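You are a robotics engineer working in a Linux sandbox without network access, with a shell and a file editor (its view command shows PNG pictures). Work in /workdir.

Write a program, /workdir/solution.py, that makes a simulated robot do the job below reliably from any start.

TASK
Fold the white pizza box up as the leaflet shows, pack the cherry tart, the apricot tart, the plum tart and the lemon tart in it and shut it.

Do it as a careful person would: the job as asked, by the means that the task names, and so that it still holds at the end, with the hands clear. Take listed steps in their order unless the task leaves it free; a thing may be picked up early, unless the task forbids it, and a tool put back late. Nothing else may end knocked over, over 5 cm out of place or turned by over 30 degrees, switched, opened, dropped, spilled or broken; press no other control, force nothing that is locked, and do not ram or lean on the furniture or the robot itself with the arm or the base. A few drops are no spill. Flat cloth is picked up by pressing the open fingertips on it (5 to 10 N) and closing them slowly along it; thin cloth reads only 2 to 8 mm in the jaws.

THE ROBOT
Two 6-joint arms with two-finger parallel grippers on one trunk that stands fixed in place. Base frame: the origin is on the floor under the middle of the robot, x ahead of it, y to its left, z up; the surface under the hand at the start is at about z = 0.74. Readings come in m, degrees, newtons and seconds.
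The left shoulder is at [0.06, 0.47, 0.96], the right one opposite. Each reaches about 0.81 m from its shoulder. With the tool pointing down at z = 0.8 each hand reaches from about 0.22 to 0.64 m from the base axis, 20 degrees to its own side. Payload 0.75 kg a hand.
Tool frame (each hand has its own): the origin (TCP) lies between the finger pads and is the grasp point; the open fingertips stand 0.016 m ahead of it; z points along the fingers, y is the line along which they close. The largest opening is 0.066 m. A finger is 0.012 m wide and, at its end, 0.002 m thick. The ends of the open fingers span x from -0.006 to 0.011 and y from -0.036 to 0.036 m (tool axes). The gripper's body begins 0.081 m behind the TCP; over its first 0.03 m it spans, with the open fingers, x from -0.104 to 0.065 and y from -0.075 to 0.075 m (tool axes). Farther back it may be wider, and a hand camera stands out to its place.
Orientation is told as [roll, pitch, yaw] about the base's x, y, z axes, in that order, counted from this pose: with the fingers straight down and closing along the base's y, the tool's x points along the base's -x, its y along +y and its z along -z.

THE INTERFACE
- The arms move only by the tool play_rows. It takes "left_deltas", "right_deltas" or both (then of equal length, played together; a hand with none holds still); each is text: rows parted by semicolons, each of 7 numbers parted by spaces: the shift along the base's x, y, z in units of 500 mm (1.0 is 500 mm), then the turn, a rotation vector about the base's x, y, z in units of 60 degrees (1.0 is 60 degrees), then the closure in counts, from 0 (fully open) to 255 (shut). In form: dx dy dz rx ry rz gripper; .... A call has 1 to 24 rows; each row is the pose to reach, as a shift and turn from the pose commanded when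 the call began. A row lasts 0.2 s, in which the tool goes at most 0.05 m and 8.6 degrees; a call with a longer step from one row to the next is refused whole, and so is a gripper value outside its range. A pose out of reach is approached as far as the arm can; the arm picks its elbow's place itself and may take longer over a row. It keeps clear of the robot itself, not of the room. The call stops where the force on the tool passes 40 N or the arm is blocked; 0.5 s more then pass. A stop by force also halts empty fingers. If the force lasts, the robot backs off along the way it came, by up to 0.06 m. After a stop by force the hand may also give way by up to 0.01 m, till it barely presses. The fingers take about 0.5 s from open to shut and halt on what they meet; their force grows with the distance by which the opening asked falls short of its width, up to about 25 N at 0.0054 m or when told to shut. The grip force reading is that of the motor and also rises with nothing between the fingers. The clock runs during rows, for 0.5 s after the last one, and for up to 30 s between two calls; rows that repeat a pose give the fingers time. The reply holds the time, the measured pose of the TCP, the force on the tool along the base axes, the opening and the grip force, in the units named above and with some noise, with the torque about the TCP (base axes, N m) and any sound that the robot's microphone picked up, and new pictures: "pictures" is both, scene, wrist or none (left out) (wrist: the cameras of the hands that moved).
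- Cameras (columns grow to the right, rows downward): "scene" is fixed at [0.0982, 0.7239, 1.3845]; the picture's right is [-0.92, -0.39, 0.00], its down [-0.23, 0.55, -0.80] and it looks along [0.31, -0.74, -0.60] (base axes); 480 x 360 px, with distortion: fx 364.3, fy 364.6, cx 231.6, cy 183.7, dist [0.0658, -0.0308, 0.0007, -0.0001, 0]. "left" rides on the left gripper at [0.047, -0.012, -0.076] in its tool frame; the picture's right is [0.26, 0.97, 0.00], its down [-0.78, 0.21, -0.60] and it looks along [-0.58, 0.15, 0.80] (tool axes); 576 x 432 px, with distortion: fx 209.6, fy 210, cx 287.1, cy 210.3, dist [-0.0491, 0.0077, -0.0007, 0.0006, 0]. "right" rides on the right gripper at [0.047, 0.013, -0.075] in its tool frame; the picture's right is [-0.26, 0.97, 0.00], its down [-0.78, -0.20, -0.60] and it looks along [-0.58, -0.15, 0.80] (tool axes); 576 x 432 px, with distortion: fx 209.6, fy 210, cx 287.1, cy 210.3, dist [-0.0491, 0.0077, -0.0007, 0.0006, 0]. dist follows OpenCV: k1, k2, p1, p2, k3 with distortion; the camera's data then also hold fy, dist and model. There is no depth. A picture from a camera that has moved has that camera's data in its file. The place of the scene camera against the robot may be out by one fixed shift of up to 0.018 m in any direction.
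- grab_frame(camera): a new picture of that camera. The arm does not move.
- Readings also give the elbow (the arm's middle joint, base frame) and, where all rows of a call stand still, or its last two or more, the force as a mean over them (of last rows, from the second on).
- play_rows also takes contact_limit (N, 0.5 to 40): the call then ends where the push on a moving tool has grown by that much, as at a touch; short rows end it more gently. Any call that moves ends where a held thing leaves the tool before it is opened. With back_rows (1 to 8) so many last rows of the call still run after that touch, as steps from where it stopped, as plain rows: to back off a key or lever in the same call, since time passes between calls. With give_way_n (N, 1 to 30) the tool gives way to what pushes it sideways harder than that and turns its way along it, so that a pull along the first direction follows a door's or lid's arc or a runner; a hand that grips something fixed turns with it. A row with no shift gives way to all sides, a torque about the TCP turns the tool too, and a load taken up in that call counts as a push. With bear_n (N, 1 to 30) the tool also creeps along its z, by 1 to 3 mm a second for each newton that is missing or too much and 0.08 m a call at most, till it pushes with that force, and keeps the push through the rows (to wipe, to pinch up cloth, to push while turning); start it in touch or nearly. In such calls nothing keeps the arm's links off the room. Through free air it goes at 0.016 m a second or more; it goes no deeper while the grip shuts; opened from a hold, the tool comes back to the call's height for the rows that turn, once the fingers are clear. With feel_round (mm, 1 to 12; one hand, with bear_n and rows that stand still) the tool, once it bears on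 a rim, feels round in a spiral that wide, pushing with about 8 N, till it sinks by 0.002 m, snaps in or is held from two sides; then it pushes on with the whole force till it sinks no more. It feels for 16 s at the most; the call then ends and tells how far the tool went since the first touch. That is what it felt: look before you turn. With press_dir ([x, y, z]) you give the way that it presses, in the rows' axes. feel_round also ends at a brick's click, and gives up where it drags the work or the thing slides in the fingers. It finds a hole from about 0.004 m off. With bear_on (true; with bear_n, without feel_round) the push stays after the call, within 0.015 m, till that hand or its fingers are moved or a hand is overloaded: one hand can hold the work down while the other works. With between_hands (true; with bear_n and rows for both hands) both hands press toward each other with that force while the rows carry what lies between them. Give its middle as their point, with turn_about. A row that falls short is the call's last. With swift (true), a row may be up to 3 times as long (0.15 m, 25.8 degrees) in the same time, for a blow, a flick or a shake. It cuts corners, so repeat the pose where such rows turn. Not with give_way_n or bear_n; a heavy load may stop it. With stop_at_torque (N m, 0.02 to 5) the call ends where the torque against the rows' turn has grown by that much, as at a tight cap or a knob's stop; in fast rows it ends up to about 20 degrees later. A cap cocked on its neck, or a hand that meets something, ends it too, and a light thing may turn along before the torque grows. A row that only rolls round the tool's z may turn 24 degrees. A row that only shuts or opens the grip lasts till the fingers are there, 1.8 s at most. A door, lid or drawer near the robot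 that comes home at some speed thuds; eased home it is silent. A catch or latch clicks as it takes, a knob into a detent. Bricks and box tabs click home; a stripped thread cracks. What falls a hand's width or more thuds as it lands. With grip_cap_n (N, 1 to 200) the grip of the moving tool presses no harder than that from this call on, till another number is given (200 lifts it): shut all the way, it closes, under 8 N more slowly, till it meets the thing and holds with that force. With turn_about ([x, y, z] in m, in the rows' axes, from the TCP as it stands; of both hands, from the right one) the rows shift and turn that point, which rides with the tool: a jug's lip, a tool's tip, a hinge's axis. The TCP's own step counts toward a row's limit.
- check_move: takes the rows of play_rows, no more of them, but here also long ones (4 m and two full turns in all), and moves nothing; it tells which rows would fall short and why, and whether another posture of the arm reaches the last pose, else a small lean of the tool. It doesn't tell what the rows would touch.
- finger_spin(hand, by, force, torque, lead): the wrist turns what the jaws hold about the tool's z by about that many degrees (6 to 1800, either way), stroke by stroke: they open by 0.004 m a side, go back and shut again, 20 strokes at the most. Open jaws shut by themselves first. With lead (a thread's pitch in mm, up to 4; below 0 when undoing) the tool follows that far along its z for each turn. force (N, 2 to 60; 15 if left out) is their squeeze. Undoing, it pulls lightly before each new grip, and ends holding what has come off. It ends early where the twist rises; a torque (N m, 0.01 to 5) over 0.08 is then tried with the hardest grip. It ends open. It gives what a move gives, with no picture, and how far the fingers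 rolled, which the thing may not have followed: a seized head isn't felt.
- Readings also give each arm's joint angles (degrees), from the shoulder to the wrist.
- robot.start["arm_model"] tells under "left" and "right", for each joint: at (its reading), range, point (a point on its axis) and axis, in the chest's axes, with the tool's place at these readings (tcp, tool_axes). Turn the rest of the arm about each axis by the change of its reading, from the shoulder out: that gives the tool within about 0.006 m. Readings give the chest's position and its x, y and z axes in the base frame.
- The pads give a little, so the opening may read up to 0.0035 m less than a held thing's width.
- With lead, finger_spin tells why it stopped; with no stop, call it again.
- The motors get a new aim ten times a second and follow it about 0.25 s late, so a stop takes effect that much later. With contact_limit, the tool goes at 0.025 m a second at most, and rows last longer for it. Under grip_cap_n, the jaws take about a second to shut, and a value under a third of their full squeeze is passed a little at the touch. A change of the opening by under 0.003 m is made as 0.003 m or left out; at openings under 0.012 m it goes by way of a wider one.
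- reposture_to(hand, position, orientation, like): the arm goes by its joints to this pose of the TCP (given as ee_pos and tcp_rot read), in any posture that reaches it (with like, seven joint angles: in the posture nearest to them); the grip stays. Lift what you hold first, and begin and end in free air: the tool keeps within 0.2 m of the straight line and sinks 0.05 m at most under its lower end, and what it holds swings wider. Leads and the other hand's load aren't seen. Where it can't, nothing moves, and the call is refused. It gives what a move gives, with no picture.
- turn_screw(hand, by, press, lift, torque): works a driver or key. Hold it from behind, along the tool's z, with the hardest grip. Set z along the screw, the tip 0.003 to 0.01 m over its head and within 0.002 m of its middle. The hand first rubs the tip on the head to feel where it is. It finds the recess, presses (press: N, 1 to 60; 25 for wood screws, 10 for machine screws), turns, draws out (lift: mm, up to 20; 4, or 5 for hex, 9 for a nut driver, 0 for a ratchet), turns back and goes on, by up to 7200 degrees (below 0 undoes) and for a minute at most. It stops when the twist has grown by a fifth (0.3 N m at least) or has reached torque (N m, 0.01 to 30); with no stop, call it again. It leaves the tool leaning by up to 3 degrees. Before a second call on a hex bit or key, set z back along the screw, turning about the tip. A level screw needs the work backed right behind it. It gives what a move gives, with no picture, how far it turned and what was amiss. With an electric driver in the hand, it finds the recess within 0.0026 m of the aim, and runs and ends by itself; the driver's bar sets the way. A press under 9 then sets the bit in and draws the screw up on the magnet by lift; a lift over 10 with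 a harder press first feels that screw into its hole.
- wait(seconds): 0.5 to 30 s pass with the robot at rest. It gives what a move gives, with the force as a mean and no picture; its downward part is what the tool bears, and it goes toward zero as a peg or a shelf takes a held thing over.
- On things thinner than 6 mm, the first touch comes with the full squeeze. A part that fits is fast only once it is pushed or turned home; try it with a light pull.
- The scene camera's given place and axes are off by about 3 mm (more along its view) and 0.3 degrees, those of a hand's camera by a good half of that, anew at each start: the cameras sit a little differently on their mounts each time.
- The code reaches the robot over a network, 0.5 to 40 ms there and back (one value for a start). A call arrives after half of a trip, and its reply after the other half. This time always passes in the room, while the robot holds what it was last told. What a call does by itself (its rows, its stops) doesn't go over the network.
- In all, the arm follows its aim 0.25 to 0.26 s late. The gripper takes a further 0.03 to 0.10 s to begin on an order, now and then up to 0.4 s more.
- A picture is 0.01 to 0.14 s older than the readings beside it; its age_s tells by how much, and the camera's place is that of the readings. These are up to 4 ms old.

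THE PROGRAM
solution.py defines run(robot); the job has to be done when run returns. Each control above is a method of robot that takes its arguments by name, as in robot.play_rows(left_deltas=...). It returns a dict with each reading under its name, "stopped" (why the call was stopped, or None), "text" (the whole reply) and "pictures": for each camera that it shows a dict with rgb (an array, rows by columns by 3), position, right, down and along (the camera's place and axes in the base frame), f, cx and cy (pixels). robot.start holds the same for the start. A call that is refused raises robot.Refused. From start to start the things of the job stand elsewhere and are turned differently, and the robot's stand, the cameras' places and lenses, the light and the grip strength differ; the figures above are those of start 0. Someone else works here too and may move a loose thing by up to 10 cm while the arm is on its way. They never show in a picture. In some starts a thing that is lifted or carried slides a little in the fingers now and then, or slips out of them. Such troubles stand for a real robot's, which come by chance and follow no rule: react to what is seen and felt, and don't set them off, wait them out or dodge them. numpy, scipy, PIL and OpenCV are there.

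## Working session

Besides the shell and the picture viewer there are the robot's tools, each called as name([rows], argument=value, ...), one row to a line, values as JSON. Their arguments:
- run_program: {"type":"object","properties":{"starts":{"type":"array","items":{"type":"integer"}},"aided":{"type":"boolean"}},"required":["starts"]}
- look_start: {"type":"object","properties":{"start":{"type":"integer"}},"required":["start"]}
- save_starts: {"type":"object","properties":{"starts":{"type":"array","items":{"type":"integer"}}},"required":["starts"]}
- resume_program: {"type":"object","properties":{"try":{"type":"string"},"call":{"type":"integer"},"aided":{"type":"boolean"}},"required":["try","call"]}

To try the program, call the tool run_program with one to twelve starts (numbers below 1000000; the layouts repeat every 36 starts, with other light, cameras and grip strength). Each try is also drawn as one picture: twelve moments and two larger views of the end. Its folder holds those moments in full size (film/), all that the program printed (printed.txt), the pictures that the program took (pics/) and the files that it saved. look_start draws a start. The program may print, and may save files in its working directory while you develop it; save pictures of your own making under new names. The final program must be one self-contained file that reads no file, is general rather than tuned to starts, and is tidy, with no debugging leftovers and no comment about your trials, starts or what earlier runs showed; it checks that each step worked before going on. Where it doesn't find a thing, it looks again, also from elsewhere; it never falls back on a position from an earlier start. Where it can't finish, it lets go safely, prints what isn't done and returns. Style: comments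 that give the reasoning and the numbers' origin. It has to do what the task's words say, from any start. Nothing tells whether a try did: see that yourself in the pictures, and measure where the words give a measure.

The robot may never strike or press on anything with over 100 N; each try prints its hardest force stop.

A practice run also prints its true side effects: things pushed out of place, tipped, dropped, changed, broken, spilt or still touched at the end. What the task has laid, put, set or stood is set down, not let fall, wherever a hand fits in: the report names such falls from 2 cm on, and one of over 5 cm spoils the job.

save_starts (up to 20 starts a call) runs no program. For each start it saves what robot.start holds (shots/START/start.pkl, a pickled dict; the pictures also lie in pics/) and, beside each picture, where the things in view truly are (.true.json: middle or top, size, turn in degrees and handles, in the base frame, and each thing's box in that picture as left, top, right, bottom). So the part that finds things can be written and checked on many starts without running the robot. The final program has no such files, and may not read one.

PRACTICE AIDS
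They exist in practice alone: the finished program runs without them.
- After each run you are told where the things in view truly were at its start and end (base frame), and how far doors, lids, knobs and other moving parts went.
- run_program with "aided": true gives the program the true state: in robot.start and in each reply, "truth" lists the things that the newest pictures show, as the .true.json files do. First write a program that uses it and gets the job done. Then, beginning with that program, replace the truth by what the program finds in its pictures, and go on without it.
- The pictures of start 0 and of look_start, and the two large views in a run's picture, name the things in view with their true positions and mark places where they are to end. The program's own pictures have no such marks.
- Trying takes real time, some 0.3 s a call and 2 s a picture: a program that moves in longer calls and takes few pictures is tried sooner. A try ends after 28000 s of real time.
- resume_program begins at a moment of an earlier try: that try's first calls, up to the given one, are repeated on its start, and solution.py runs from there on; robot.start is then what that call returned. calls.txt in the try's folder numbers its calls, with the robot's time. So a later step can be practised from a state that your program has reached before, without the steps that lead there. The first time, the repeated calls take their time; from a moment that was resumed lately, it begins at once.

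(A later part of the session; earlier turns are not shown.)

```bash
cd /workdir && cat src/p4_move.py
```

```text
# ---------------------------------------------------------------------------------------------
# Moving. Paths are laid out for the true fingertips, turned into joint angles, and sent with
# the lead that the soft joints need.

class Failed(Exception):
    """A move ended early, or a step did not have the effect that it should."""


class Pose(NamedTuple):
    tip: np.ndarray                     # middle of the fingertips
    axes: np.ndarray
    opening: float = 0.0                # mm
    push: np.ndarray = np.zeros(3)      # force of the fingertips on the work

    def shifted(self, shift):
        return self._replace(tip=self.tip + shift)

    def raised(self, mm):
        return self._replace(tip=self.tip + UP * mm * MM, push=np.zeros(3))

    def backed(self, mm):
        return self._replace(tip=self.tip - self.axes[:, 2] * mm * MM, push=np.zeros(3))

    def opened(self, mm):
        return self._replace(opening=mm)

    def pressing(self, newtons):
        return self._replace(push=-UP * newtons)


USUAL = np.array([45, 35, 90, 0, 50, 30]) * DEG     # elbow up, wrist unflipped, for either arm
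FULL_GRIP = 200                                     # lifts the cap on the grip
FITTING = 0.6       # share of the outline in place: a right fit gives about 0.9, a wrong one under 0.5


def frame(z, y):
    """Tool axes with z as given and y as near to the given one as can be."""
    z = unit(z)
    y = unit(y - z * np.dot(y, z))
    return np.column_stack([np.cross(y, z), y, z])


def between(a, b, t):
    return a[0] + (b[0] - a[0]) * t, turn(turn_of(b[1] @ a[1].T) * t) @ a[1]


def steps_apart(a, b, stride, swing):
    return max(np.linalg.norm(b[0] - a[0]) / stride, np.linalg.norm(turn_of(b[1] @ a[1].T)) / swing)


class Hand:
    """The moves of one hand. Lengths are in millimetres, angles in degrees."""

    def __init__(self, rig, name):
        self.rig, self.name, self.world, self.arm = rig, name, rig.world, rig.world.arms[name]
        self.side = 1 if name == "left" else -1
        self.level = 0.0                # how much too high the fingertips read, found by touch
        self.bias = np.zeros(3)         # see guide
        self.pin = 0                    # N with which it pins the box to the table
        self.tart = None                # name of the tart that it holds

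    @property
    def width(self):
        return self.arm.width / MM

    @property
    def height(self):
        return (self.arm.tip_pose()[0][2] - TABLE) / MM - self.level

    def here(self):
        return Pose(*self.arm.tip_pose(), self.arm.opening)

    def pose(self, x, y, z, lean=0.0, opening=0.0, crosswise=False):
        """A pose in the box's frame; with a lean the fingers point toward the lid's end.

        The jaws close along y, or crosswise along x with the camera on the hand's own side.
        """
        world = self.world
        across = world.towards(self.side, 0) if crosswise else world.towards(0, world.sense)
        return Pose(world.at(x, y, z + self.level), frame(world.towards(0, sin(lean), -cos(lean)), across), opening)

    def reaching(self, point, z, lean, opening=0.0):
        """A pose over a point of the table with the fingers leaning straight away from the shoulder."""
        away = unit(np.r_[point[:2] - self.arm.chain.point[0][:2], 0])
        return Pose(np.r_[point[:2], TABLE + (z + self.level) * MM],
                    frame(away * sin(lean) - UP * cos(lean), np.cross(UP, away)), opening)

    def posture(self, pose):
        """Joint angles for a pose, as near to the usual ones as can be; None if out of reach."""
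        solutions = [self.arm.joints_for(pose.tip, pose.axes, USUAL + [0, 0, 0, 0, 0, roll * DEG]) for roll in (0, -90, 90)]
        return min((q for q, miss in solutions if miss < MM), key=lambda q: np.abs(q - USUAL).sum(), default=None)

    def ease(self, pose):
        """Degrees to spare from a stretched elbow, where the joints' friction alone reads as
        40 N, and from a straight wrist, where the arm can't follow a row."""
        q = self.posture(pose)
        return -90 if q is None else min(q[2] / DEG - 55, q[4] / DEG - 8, 6)

    def best_lean(self, *spots):
        """The lean nearest to 15 degrees that is easy at all these (point, height)."""
        return max((15, 20, 10, 26, 4, 32, 38, 45), key=lambda lean: min(self.ease(self.reaching(*spot, lean)) for spot in spots))

    def track(self, path, stride):
        """(joint angles, opening, push) for each row along straight lines through the poses."""
        arm = self.arm
        q, last, rows = arm.goal, Pose(*arm.tip_pose(arm.goal), push=arm.push), []
        for pose in path:
            change = pose.push - last.push
            parts = int(max(steps_apart(last, pose, stride * MM, min(6, 0.7 * stride) * DEG), np.linalg.norm(change) / 6)) + 1
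            for k in range(1, parts + 1):
                q, miss = arm.joints_for(*between(last, pose, k / parts), q)
                if miss > MM:
                    raise Failed(f"a pose is out of the {self.name} hand's reach")
                rows.append((q, pose.opening, last.push + change * k / parts))
            last = pose
        return rows

    def move(self, *path, stride=30, cap=None):
        """Go through the poses, stride at most in a row; cap limits the grip from now on."""
        self.rig.move({self: path}, stride, cap)

    def arrive(self, *path, stride=30):
        """Move through free air, and take what the joints fell short by into their lead."""
        self.move(*path, stride=stride)
        self.arm.learn()
        self.bias = np.zeros(3)

    def guide(self, *path, stride=8, gain=(0.6, 0.5)):
        """Move against the card's spring. What the hand misses its aim by, level and upright,
        goes into its next move with these gains."""
        self.move(*[pose.shifted(self.bias) for pose in path], stride=stride)
        self.bias = self.bias + (path[-1].tip - self.here().tip) * np.repeat(gain, (2, 1))

    def rise(self, z):
        """Straight up, or drawing in toward the shoulder where the arm would stretch."""
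        if self.height < z - 15:
            above = self.here().raised(z - self.height)
            inward = unit(np.r_[self.arm.chain.point[0][:2] - above.tip[:2], 0])
            for way in range(0, 101, 20):
                pose = above.shifted(inward * way * MM)
                q, miss = self.arm.joints_for(pose.tip, pose.axes, self.arm.q)
                if miss < MM and q[2] > min(self.arm.q[2], 45 * DEG):
                    break
            self.move(pose)

    def fly(self, pose):
        """Go by the joints to a pose high up; afterwards the commanded pose is known exactly."""
        self.rise(min(110, (pose.tip[2] - TABLE) / MM))
        self.world.forget_play(self.arm)
        arm, q = self.arm, self.posture(pose)
        if q is None:
            raise Failed(f"a pose is out of the {self.name} hand's reach")
        way = np.clip((q - arm.q) / (0.3 * DEG), -1, 1)
        p, R = arm.chain.forward(q + arm.lead(q, way))[:2]
        reply = self.rig.call("reposture_to", hand=self.name, position=p.tolist(), like=np.degrees(np.insert(q, 2, 0)).tolist(),
                              orientation=Rotation.from_matrix(R @ DOWNWARD).as_euler("xyz", degrees=True).tolist())
        arm.goal, arm.way, arm.sent, arm.push = q, way, (p, R), np.zeros(3)
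        self.rig.check(reply, [self])

    def park(self):
        """Wait out at the side, high over the tarts and looking down on them."""
        self.rise(self.world.top() + 50)
        self.fly(self.reaching(np.array([0.43, self.side * 0.43]), 260, 0))

    def withdraw(self):
        """Let go of whatever is held or pressed, and draw back along the fingers."""
        pose = self.here().opened(min(self.width + 16, FULL_WIDTH) if self.width > 1 else 0)
        self.pin, self.tart = 0, None
        self.move(pose, pose, pose.raised(3), stride=10, cap=FULL_GRIP)
        if self.height < 90:
            self.move(pose.raised(3).backed(45), stride=15)
            self.rise(110)

    def hold(self, x, y, lean, newtons):
        """Pin the box's floor to the table with the shut fingertips."""
        if self.pin:
            return
        self.fly(self.pose(x, y, 120, lean))
        self.arrive(self.pose(x, y, 70, lean), self.pose(x, y, 13, lean))
        self.move(self.pose(x, y, CARD / MM, lean).pressing(6), stride=5)
        self.move(self.here().pressing(newtons), stride=5)
        self.pin = newtons

    def unhold(self):
        if self.pin:
            self.pin = 0
            self.move(self.here(), self.here().raised(100), stride=20)


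class Rig:
    """Both hands, the cameras, and what they have shown."""

    def __init__(self, robot):
        self.robot = robot
        self.world = World(robot.start)
        self.hands = {name: Hand(self, name) for name in HANDS}
        self.tarts = {}                 # name -> (middle, its spread)
        self.clicks = 0

    def call(self, control, **arguments):
        try:
            reply = getattr(self.robot, control)(**arguments)
        except self.robot.Refused as refusal:
            raise Failed(f"the robot refused a move: {refusal}") from None
        for arm in self.world.arms.values():
            arm.read(reply)
        self.clicks += str(reply.get("heard")).count("click")
        return reply

    def check(self, reply, moved):
        """Raise Failed if the call was cut short; False if only the card has slid from the fingers.

        A stop slackens both arms, so a hand that pins the box has to press anew.
        """
        if not reply["stopped"] and "out of reach" not in reply["text"]:
            return True
        harmless = "left the tool" in str(reply["stopped"]) and not any(hand.tart for hand in moved)
        for hand in self.hands.values():
            if hand in moved or reply["stopped"]:
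                (hand.arm.slacken if harmless and hand in moved else hand.arm.halt)(np.array(reply[hand.name + "_wrist_force"]))
        for hand in self.hands.values():
            if hand.pin and hand not in moved:
                hand.move(hand.here().pressing(hand.pin), stride=5)
        if not harmless:
            raise Failed(reply["stopped"] or "a row fell short")
        return False

    def move(self, paths, stride=30, cap=None):
        """Play the paths (hand -> poses) together; the shorter one waits at its end.

        Each joint is led by its friction while it turns. The lead is taken back in two last
        rows, so that a hand at rest presses with just what its lag is worth.
        """
        tracks = {hand: hand.track(path, stride) for hand, path in paths.items()}
        for hand in tracks:
            hand.arm.way = np.zeros(6)
        rows = [{hand: hand.arm.command(*track[min(i, len(track) - 1)], gliding=i <= len(track)) for hand, track in tracks.items()}
                for i in range(max(map(len, tracks.values())) + 2)]
        while rows:
            rows = self.play(rows, cap)

    def play(self, aims, cap):
        """Make one call toward these aims (hand -> place, axes, opening); return those left over."""
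        last, rows = {hand: hand.arm.sent for hand in aims[0]}, []
        for aim in aims:
            parts = int(max(steps_apart(last[hand], aim[hand], 0.048, 8.3 * DEG) for hand in aim)) + 1
            rows += [{hand: (*between(last[hand], aim[hand], k / parts), aim[hand][2]) for hand in aim} for k in range(1, parts + 1)]
            last = aim
        arguments, count = {} if cap is None else {"grip_cap_n": cap}, min(len(rows), 24)
        for hand in last:
            p0, R0 = hand.arm.sent
            arguments[hand.name + "_deltas"] = "; ".join(
                " ".join(f"{v:.6f}" for v in np.r_[(p - p0) / 0.5, turn_of(R @ R0.T) / (60 * DEG)])
                + f" {np.clip(255 * (1 - opening / FULL_WIDTH), 0, 255):.0f}" for p, R, opening in (row[hand] for row in rows[:count]))
        reply = self.call("play_rows", **arguments)
        for hand in last:
            hand.arm.sent = rows[count - 1][hand][:2]
        if self.check(reply, last):
            return rows[count:]
        stop = re.search(r"row (\d+)", reply["stopped"])
        return rows[min(int(stop[1]) if stop else count, len(rows) - 1):]

    def views(self, *cameras):
        return [self.world.view(name, self.robot.grab_frame(camera=name)["pictures"][name]) for name in cameras]

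    def note_tarts(self, views):
        """A sighting replaces what is known if it is sharper, or if the tart has plainly moved.
        From afar two fillings may look alike; of two names for one place the sharper one counts."""
        if any(hand.tart for hand in self.hands.values()):
            return                      # it would be taken for one on the table beyond it
        for view in views:
            for name, (middle, spread) in find_tarts(view).items():
                rivals = [other for other, (place, _) in self.tarts.items() if other != name and np.linalg.norm(place - middle) < 35 * MM]
                known, doubt = self.tarts.get(name, (middle, np.inf))
                if (spread < doubt or np.linalg.norm(middle - known) > 2 * (spread + doubt)) and all(
                        spread < self.tarts[other][1] for other in rivals):
                    self.tarts[name] = middle, spread
                    for other in rivals:
                        del self.tarts[other]

    def fit_best(self, views, doubts, enough=1.0):
        """Fit what is believed to the views, anew after each of these ways of doubting it, until
        a fit is good enough. Keep the best one if it is a right one, and tell whether it is."""
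        world, fits = self.world, []
        x, P = world.x.copy(), world.P.copy()
        for doubt in doubts:
            world.x[:], world.P = x, P.copy()
            doubt()
            fits.append((world.fit(views), world.x.copy(), world.P))
            if fits[-1][0] > enough:
                break
        share, *best = max(fits, key=lambda fit: fit[0])
        world.x[:], world.P = best if share > FITTING else (x, P)
        for view in views:
            world.aim(view)
        if share > FITTING:
            self.note_tarts(views)
        return share > FITTING

    def observe(self, *cameras, earlier=(), slid=4):
        """Take pictures and correct what is believed, by them and by views taken just before;
        slid is how far the box is expected to have slid since it was last seen (mm)."""
        views = [*earlier, *self.views(*cameras)]
        doubts = [(slid, 0, 0), (3 * slid, 0, 0)] + [(2 * slid, x * slid, y * slid) for x, y in ((0, 3), (0, -3), (3, 0), (-3, 0))]
        if not self.fit_best(views, [partial(self.world.loosen, *doubt) for doubt in doubts], 0.84):
            raise Failed("the box is not where it was")
        return views

    def locate(self, views, guesses, shift):
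        """Whether the box is found within about shift (mm) of one of the guesses (x, y, yaw)."""
        return self.fit_best(views, [partial(self.world.place, *guess, shift, 3) for guess in guesses])
```

```bash
cd /workdir && cat src/p5_fold.py
```

```text
# ---------------------------------------------------------------------------------------------
# Working on one crease. A crease keeps about 0.63 of the farthest bend that it has had, less
# 10 degrees (measured), so a wall stands upright only after a bend to about 160 degrees.

def springback(farthest):
    return 0.63 * farthest - 10


class Crease:
    """A hand at work across a crease, with one finger inside it and one outside.

    Places are (inward of the crease, over the table); a positive tilt leans the hand over the box.
    """

    def __init__(self, hand, name, along=0.0):
        self.hand, self.world, self.name = hand, hand.world, name
        _, point, axis, outline = PANELS[name]
        self.out = np.cross(UP, axis)
        self.place = point / MM + np.abs(axis) * along
        self.length = np.median(np.sort((outline - point[:2]) @ self.out[:2])[-2:]) / MM
        self.dip = 2.1                  # how far the outer fingertip reaches down a flat wall's edge
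        self.press = 19                 # N on the inner fingertip; the joints' friction reads as up to 20 more

    def outer(self, inward, z, tilt, width=0.0, ask=None, push=(0, 0)):
        """The pose with the outer fingertip at this place; push is (inward, down)."""
        world, out = self.world, self.world.towards(*self.out)
        across = out * cos(tilt) + UP * sin(tilt)
        usual = self.hand.pose(0, 0, 0, crosswise=abs(self.out[0]) > 0.5).axes[:, 1]
        tip = world.at(*self.place[:2], z + self.hand.level) - (out * inward + across * width / 2) * MM
        return Pose(tip, frame(out * sin(tilt) - UP * cos(tilt), across * np.sign(usual @ out)),
                    width if ask is None else ask, -out * push[0] - UP * push[1])

    def inner(self, inset, rise, tilt, width, ask=None, press=0.0):
        """The pose with the inner fingertip inset from the crease and rise over the card."""
        return self.outer(inset - width * cos(tilt), CARD / MM + rise + width * sin(tilt), tilt, width, ask, (0, press))

    def on_wall(self, angle, r, tilt, ask, press=0.0):
        """The pose with the middle of the fingertips r up a wall that stands at this angle."""
        return self.outer(-r * cos(angle), CARD / MM / 2 + r * sin(angle), tilt, 0, ask, (0, press))

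    def inner_tip(self):
        """Inset of the inner fingertip and its rise over the card, as read."""
        tip, axes = self.hand.here()[:2]
        across = axes[:, 1] * np.sign(axes[:, 1] @ self.world.towards(*self.out))
        local = self.world.local(tip - across * self.hand.width * MM / 2)
        return (self.place - local) @ self.out, local[2] - self.hand.level - CARD / MM

    def hover(self, angle):
        """Over the crease, with the open fingers either side of the wall's plan."""
        return self.inner(4, max(25, self.length * sin(angle) + 10), 0, min(self.length + 12, FULL_WIDTH))

    def overlook(self):
        return self.outer(85, 80, 0, 0, FULL_WIDTH)

    def measure(self):
        """The wall's angle. From one place two angles can look alike, so it is seen from two."""
        hand = self.hand
        if hand.height < 90:
            hand.move(self.hover(90), stride=15)
        hand.arrive(self.overlook())
        earlier = hand.rig.views(hand.name)
        hand.arrive(self.hover(90))
        hand.rig.observe(hand.name, earlier=earlier)
        if self.world.doubt(self.name) > 6:
            raise Failed(f"the {self.name} can't be made out")
        return self.world.angle(self.name)

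    def seat(self, angle, tilt, inset):
        """Set the inner fingertip by the crease and bring the outer finger up to the wall's edge."""
        hand, span = self.hand, self.length * cos(angle) + 3 * sin(angle) + inset
        wide, aim = self.length + 12, inset + 2
        hand.arrive(self.inner(aim, 12, tilt, span, wide), stride=15)
        hand.move(self.inner(aim, 0, tilt, span, wide, 6), stride=4, cap=FULL_GRIP)
        hand.level = np.clip(hand.level + self.inner_tip()[1], -6, 6)
        # pressed so lightly, the box slides until the edge and the crease just fit between the fingers
        hand.move(self.inner(aim, 0, tilt, span, span + 5, 6), *[self.inner(aim, 0, tilt, span, span, 6)] * 2, stride=6)
        return self.inner_tip()[0], span

    def bite(self, angle, farthest=52):
        """Pinch a low wall between its edge and its crease and tilt the hand, so that the outer
        finger takes the edge along by friction. The grip stays under the inner fingertip's
        friction, lest that slide; the press eases off with the tilt, to stay under the force stop."""
        hand, start, press = self.hand, -self.dip / self.length / DEG, self.press
        inset, span = self.seat(angle, start, -2)
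        self.world.expect(self.name, angle + 24, 14)
        hand.move(self.inner(inset, 0, start, span, span, press), stride=6)
        hand.move(*[self.inner(inset, 0, start, span, 0, press)] * 2, cap=11)
        least, reached = span - 8, 0
        slid = 0.6 * span < hand.width < span - 4
        # A new crease resists most at about 20 degrees, with 0.24 N m. A wall that slopes
        # already leans on the outer finger and needs less friction.
        for tilts, cap in zip(((11,), (21,), (28, farthest)), (13, 16, 18) if angle < 12 else (12, 12, 13)):
            if hand.width > least:
                hand.move(*[self.inner(self.inner_tip()[0], 0, tilt, hand.width, 0, press - 3 * (tilt > 25)) for tilt in tilts], stride=6, cap=cap)
                reached = tilts[-1] if hand.width > least else reached
        # Too deep, the outer fingertip stands on the table and the inner one, unloaded, slides;
        # too shallow, the outer one misses the edge.
        if reached < 20 and angle < 4:
            self.dip = np.clip(self.dip + (-0.6 if slid else 0.6), 0.7, 3.1)
        if hand.width < least:
            return hand.withdraw()
        width, inset, wide = hand.width, self.inner_tip()[0], self.length + 10
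        tilt = min(springback(angle + farthest), 35)
        hand.move(*[self.inner(inset, 0, farthest, width + 2, width + 4, 12)] * 2, self.inner(inset, 0, tilt + 5, width + 4, press=9),
                  self.inner(inset + 1, 2, tilt, width + 4), *[self.inner(inset + 3, 3, tilt, wide)] * 2, stride=8)
        hand.move(self.inner(inset + 3, 6, 0, wide), self.hover(40), stride=12)

    def stand_up(self, angle, tilt):
        """Shut the jaws on a wall that slopes enough to rise between them, then tilt it farther."""
        hand = self.hand
        inset, span = self.seat(angle, 0, 2)
        self.world.expect(self.name, (angle + springback(86 + tilt)) / 2 + 5, 15)
        hand.move(self.inner(inset, 0, 0, span, span, self.press), stride=6, cap=20)
        hand.move(*[self.inner(inset - 2, 0, 0, width, width - 3, self.press - 3) for width in np.linspace(span, 3, 10)],
                  *[self.inner(inset - 2, 0, 0, 2, 0, self.press - 3)] * 2, stride=6)
        self.check_grip()
        inset, back = self.inner_tip()[0], springback(86 + tilt) - 77
        hand.move(self.inner(inset + 1, 0, tilt, 2, 0, 12), stride=10, cap=FULL_GRIP)
        hand.move(self.inner(inset, 0, back, 2, 0, 5), self.inner(inset + 4, 3, back, 14, 24),
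                  self.on_wall(back + 83, self.length + 12, back, 24), stride=10)

    def overbend(self, angle):
        """Take the wall half way up, where the gripper's body clears the box at a tilt of 56."""
        hand, r = self.hand, self.length / 2 + 1
        tilt = min(angle - 77, 0)
        hand.move(self.on_wall(angle + 4, self.length + 12, tilt, 24), self.on_wall(angle + 4, r, tilt, 24), stride=10, cap=FULL_GRIP)
        self.world.expect(self.name, 75, 13)
        hand.move(*[self.on_wall(angle + 6, r, tilt, 0)] * 3)
        self.check_grip()
        hand.move(*[self.on_wall(85 + t, r, t, 0, 8) for t in (0, 8, 16, 24, 32, 40, 48, 52, 56, 56)], stride=10)
        hand.move(*[self.on_wall(85 + t, r, t, 0, 8) for t in (45, 30, 15, 0)], self.on_wall(78, r, -7, 0), stride=12)
        hand.move(*[self.on_wall(78, r, -7, 24)] * 2, self.on_wall(82, self.length + 12, -7, 24), stride=15)

    def fold_over(self):
        """Pin the card with the inner fingertip, just beyond the wall's reach, and shut the outer
        finger on the wall until it lies almost flat. So nothing pushes the box along."""
        hand = self.hand

        def at(width, press):
            # at these tilts the wall's edge rolls on the outer finger without sliding, until the
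            # fingertip takes over, 28 mm up the wall; at the least width the wall lies at 163 degrees
            tilt = np.interp(width, (17.6, 25.4, 35, 48, 63), (27.4, 38.4, 39.8, 34.4, 25))
            return self.inner(self.length + 2, 0, tilt, width, press=press)

        hand.arrive(at(FULL_WIDTH, 0).raised(45), at(FULL_WIDTH, 0).raised(25), stride=20)
        hand.move(at(FULL_WIDTH, 0).raised(10), stride=10, cap=FULL_GRIP)
        self.world.expect(self.name, 85, 13)
        hand.move(at(FULL_WIDTH, 6), at(FULL_WIDTH, self.press - 3), stride=4)
        hand.move(*[at(width, self.press - 3) for width in (*np.linspace(63, 17.6, 16), 17.6, 17.6)], stride=6)
        hand.move(at(25, 9), at(33, 7), at(42, 5), at(52, 4), at(FULL_WIDTH, 2), at(FULL_WIDTH, 0).raised(4), stride=8)
        hand.move(at(FULL_WIDTH, 0).raised(35), stride=15)

    def check_grip(self):
        if not 1.2 < self.hand.width < 5:
            raise Failed(f"the {self.name} is not between the fingers")

    def set_to(self, rest):
        """Bend the wall in stages, each chosen by the angle seen, until it rests at this angle."""
        hand = self.hand
        hand.fly(self.overlook().raised(30))
        overbent, start = False, self.world.at(0, 0)
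        for _ in range(10):
            angle = self.measure()
            if angle >= rest:
                return hand.rise(100)
            if np.linalg.norm(self.world.at(0, 0) - start) > 22 * MM:
                raise Failed("the box has slid from its station")
            try:
                if angle < 30:
                    self.bite(max(angle, 0), 52 if rest > 20 else 38)
                elif angle < 58:
                    self.stand_up(angle, 48 if rest > 50 else 8)
                elif rest < 80 or angle < (68 if overbent else 74):
                    self.overbend(angle)
                    overbent = True
                else:
                    self.fold_over()
            except Failed as trouble:
                print(f"While bending the {self.name}: {trouble}.")
                if "force" in str(trouble):
                    self.press = max(self.press - 2, 13)
                hand.withdraw()
                hand.fly(self.overlook().raised(30))
        raise Failed(f"the {self.name} does not stay up")


def swing_ear(hand, end, s, start, farthest, rest):
    """Swing an ear in with the shut fingers, half way up it, until it rests at this angle."""
    world, name = hand.world, named(end + " ear", s)
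    e, r, lean = (-1, 43, 25) if end == "front" else (1, 38, -32)

    def at(angle, r=r):
        hinge = 91.5 + 25 / np.tan(world.angle(named("side", s)) * DEG)
        return hand.pose(s * (hinge - r * sin(angle)), e * (93.2 + r * cos(angle)), 22.5, lean)

    for _ in range(3):
        if world.doubt(name) < 6 and world.angle(name) >= rest:
            return
        first = min(start, world.angle(name) - 32)
        hand.move(at(first, r + 4).raised(55), at(first, r + 4))
        world.expect(name, 60, 25)
        hand.move(*[at(a) for a in np.linspace(first + 15, farthest, 11)], stride=12)
        hand.arrive(*[at(a) for a in np.linspace(farthest, 50, 6)], at(50).raised(55), at(75, 20).raised(60), stride=20)
        hand.rig.observe(hand.name)
        farthest += 3
    if world.doubt(name) > 6 or world.angle(name) < rest:
        raise Failed(f"the {name} does not stay in")


class Hem(Crease):
    """The front wall with its narrow top and its inner wall, which fold over the front ears.
    The other hand pins the floor meanwhile."""

    def __init__(self, hand):
        super().__init__(hand, "front")

    @staticmethod
    def along(angle):
        return np.array([-cos(angle), sin(angle)])

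    def on_inner(self, wall, top, hem, d):
        """The place d along the inner wall; hem is the sum of the top's and the inner wall's angles."""
        return 48 * self.along(wall) + 6.8 * self.along(wall + top) + d * self.along(wall + hem)

    def crease_top(self):
        """Slide the jaws over the lifted inner wall up to the narrow top, bend that by 110
        degrees, and with the same grip lift the front wall far enough for a finger to go under."""
        hand, world, at = self.hand, self.world, self.outer
        wall, top, inner = map(world.angle, ("front", "top", "inner"))
        edge, high = self.on_inner(wall, top, top + inner, 47.6)
        low, tilt = max(high - 12, 5), max(wall + top + inner, 35) - 90
        hand.move(at(edge - 20, low + 65, -20, 30), cap=FULL_GRIP)
        hand.arrive(at(edge - 16, low + 15, tilt, 30), stride=20)
        hand.rig.observe(hand.name, slid=0.5)
        hand.guide(at(edge - 14, low + 1, tilt, 30), gain=(0.8, 0.8))
        hand.guide(at(edge - 12, low, tilt, 30), at(edge + 7, max(low - 10, 5), tilt, 30))
        for name, angle, spread in (("front", 15, 12.5), ("top", 35, 25), ("inner", 12, 6)):
            world.expect(name, angle, spread)
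        hand.guide(at(-57, 17, -52, 30, push=(2, -2)))
        # the fingertips have to end on the top, which lies 48 to 55 mm from the front wall's foot
        for opening in (16, 5, 5, 5):
            hand.guide(self.on_wall(26, 51, -50, opening, -2))
            if opening == 5 and abs(np.linalg.norm((world.local(hand.here().tip) - self.place - UP * (hand.level + 1.4))[1:]) - 51) < 1:
                break
        hand.guide(*[self.on_wall(26, 51, -50, 0, -2)] * 3, gain=(0, 0))
        self.check_grip()
        hand.guide(at(-48, 14, -20, 2, 0, (-1, 3)), at(-48.5, 6, 10, 2, 0, (0, 5)), at(-48, 4, 35, 2, 0, (0, 7)), gain=(0, 0))
        self.check_grip()

        def lifted(angle, force, ask=0):
            return at(-48.5 * cos(angle), 2.5 + 48.5 * sin(angle), min(angle - 20, 15), 2, ask, (force * sin(angle), -force * cos(angle)))

        hand.guide(at(-48.5, 4, -10, 2, 0, (0, 3)), gain=(0, 0))
        hand.bias = hand.bias / 2
        hand.guide(*[lifted(angle, min(angle / 4, 4)) for angle in range(10, 51, 10)])
        free = lifted(25, 0, 24)
        hand.guide(lifted(35, 0), lifted(25, 0), free, free, gain=(0, 0))
        # from straight above the inner wall would be seen edge-on
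        hand.arrive(at(-60, 100, 5, 2, 24), at(-100, 110, -20, FULL_WIDTH), stride=15)
        self.world.expect("front", 23, 6)

    def clasp(self, wall, hem, r, push, d=36):
        """The pose with the outer fingertip r up the front wall and the inner one d along the inner wall."""
        top = np.interp(hem, (66, 100, 130, 160, 180), (59, 83, 92, 95, 75))   # its share, as measured
        inner = self.on_inner(wall, top, hem, d) - 1.4 * self.along(wall + hem + 90)
        outer = (inner[1] if r is None else r) * self.along(wall) - 1.4 * self.along(wall + 90)
        gap = inner - outer
        return self.outer(outer[0], outer[1] + 1.4, -np.arctan2(gap[1], gap[0]) / DEG, np.linalg.norm(gap), push=push)

    def roll_over(self):
        """Raise the front wall with the lower finger, fold the hem over with the upper one, and
        go down astride it until the inner wall stands on the floor."""
        hand, at, clasp = self.hand, self.outer, self.clasp

        def arc(angle):
            return at(-40 * cos(angle) - 1.4 * sin(angle), 1.4 + 40 * sin(angle) - 1.4 * cos(angle), -62, FULL_WIDTH,
                      push=(4.2 * sin(angle), -4.2 * cos(angle)))

        hand.move(at(-100, 110, -20, FULL_WIDTH), cap=FULL_GRIP)
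        hand.arrive(at(-110, 44, -62, FULL_WIDTH), stride=20)
        hand.guide(at(-76, 25, -62, FULL_WIDTH), at(-58, 14, -62, FULL_WIDTH), at(-38, 10, -62, FULL_WIDTH), gain=(0, 0.5))
        for name, angle, spread in (("front", 55, 20), ("top", 62, 8), ("inner", 50, 28)):
            self.world.expect(name, angle, spread)
        for angles in (range(24, 61, 6), (66, 72), (76, 80)):
            hand.guide(*map(arc, angles), gain=(0.8, 0.5))
        # The hem bears on the ears and so draws the sides upright, but it also pushes the ears
        # inward, where they would prop it. Eased once, it lets them spring back.
        for stretch in ([(80, 40, (4, 0))] * 3 + [(80, 66, (4, 0))], [(82, 75, (2, 3)), (82, 85, (2, 3))],
                        [(84, 92, (0, 5)), (84, 100, (0, 5)), (86, 108, (0, 6))],
                        [(86, 100, (2, 2)), (86, 90, (2, 2)), (86, 80, (4, 0)), (86, 70, (4, 0))],
                        [(86, 85, (2, 3)), (87, 92, (0, 5)), (87, 100, (0, 5)), (87, 108, (0, 5))]):
            hand.guide(*[clasp(wall, hem, 39, push) for wall, hem, push in stretch], gain=(0.6, 0))
        hand.guide(clasp(89, 119, None, (0, 6)), clasp(89, 125, None, (0, 6)), stride=5, gain=(0.5, 0))
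        # The tabs meet the floor at 158 degrees; till then the fingers slide down easily.
        for hem, d in ((138, 37), (148, 42), (153, 46), (154, 47)):
            pose = clasp(89, hem, None, (0, 2), d)
            # opened for a moment, lest the robot take that slide for a lost grip and stop
            hand.guide(*[pose.opened(hand.width + 5)] * 2 * (hem == 148), pose, stride=5, gain=(0.4, 0.6))
        # Scraping the tabs over the floor takes about all of the grip, even this low down. If they
        # stick, a roll of the hand lifts the inner wall a little, and the arm helps to push.
        for roll, outward in ((0, 0), (8, 3), (11, 6), (11, 6)):
            if hand.width > 12:
                hand.guide(*[at(-1.5, hand.height, tilt, 9, 0, (-outward, 0)) for tilt in (0, -roll, -roll, -roll, 0, 0)], gain=(0, 0))

    def lock(self):
        """With the hem pinched: ease the grip, so that the tabs can drop, and draw them down."""
        hand = self.hand
        if not 6.5 < hand.width < 12:
            raise Failed("the hem is not folded between the fingers")
        for name, angle in (("front", 89.5), ("top", 80), ("inner", 100)):
            self.world.expect(name, angle, 4)
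        for s in SIDES:
            self.world.expect(named("side", s), 88.7, 1)
            self.world.expect(named("front ear", s), 89.5, 1)
        pose = hand.here()
        for cap in (13, 7, 5, 4):
            hand.move(*[pose] * 3, cap=cap)
        for down in (1.5, 3, 4):
            if hand.rig.clicks < 2:
                hand.move(*[pose.raised(-down).pressing(3)] * 3, stride=4)
        pose = hand.here().opened(24)
        hand.move(pose, pose, pose.raised(60), stride=15, cap=FULL_GRIP)

    def press_home(self):
        """Press on the top, with the fingertips across it lest they wedge into a crease. More
        than about 20 N there would tip the box."""
        hand = self.hand
        pose = hand.pose(0, -93, 52.5, opening=30, crosswise=True)
        hand.fly(pose.raised(55))
        hand.arrive(pose.raised(12))
        hand.rig.observe(hand.name)
        pose = hand.pose(0, -93, 52.5, opening=30, crosswise=True)
        hand.move(pose.raised(3), pose.pressing(6), *[pose.pressing(14)] * 2, stride=4)
        hand.move(pose, pose.raised(50), stride=15)
```

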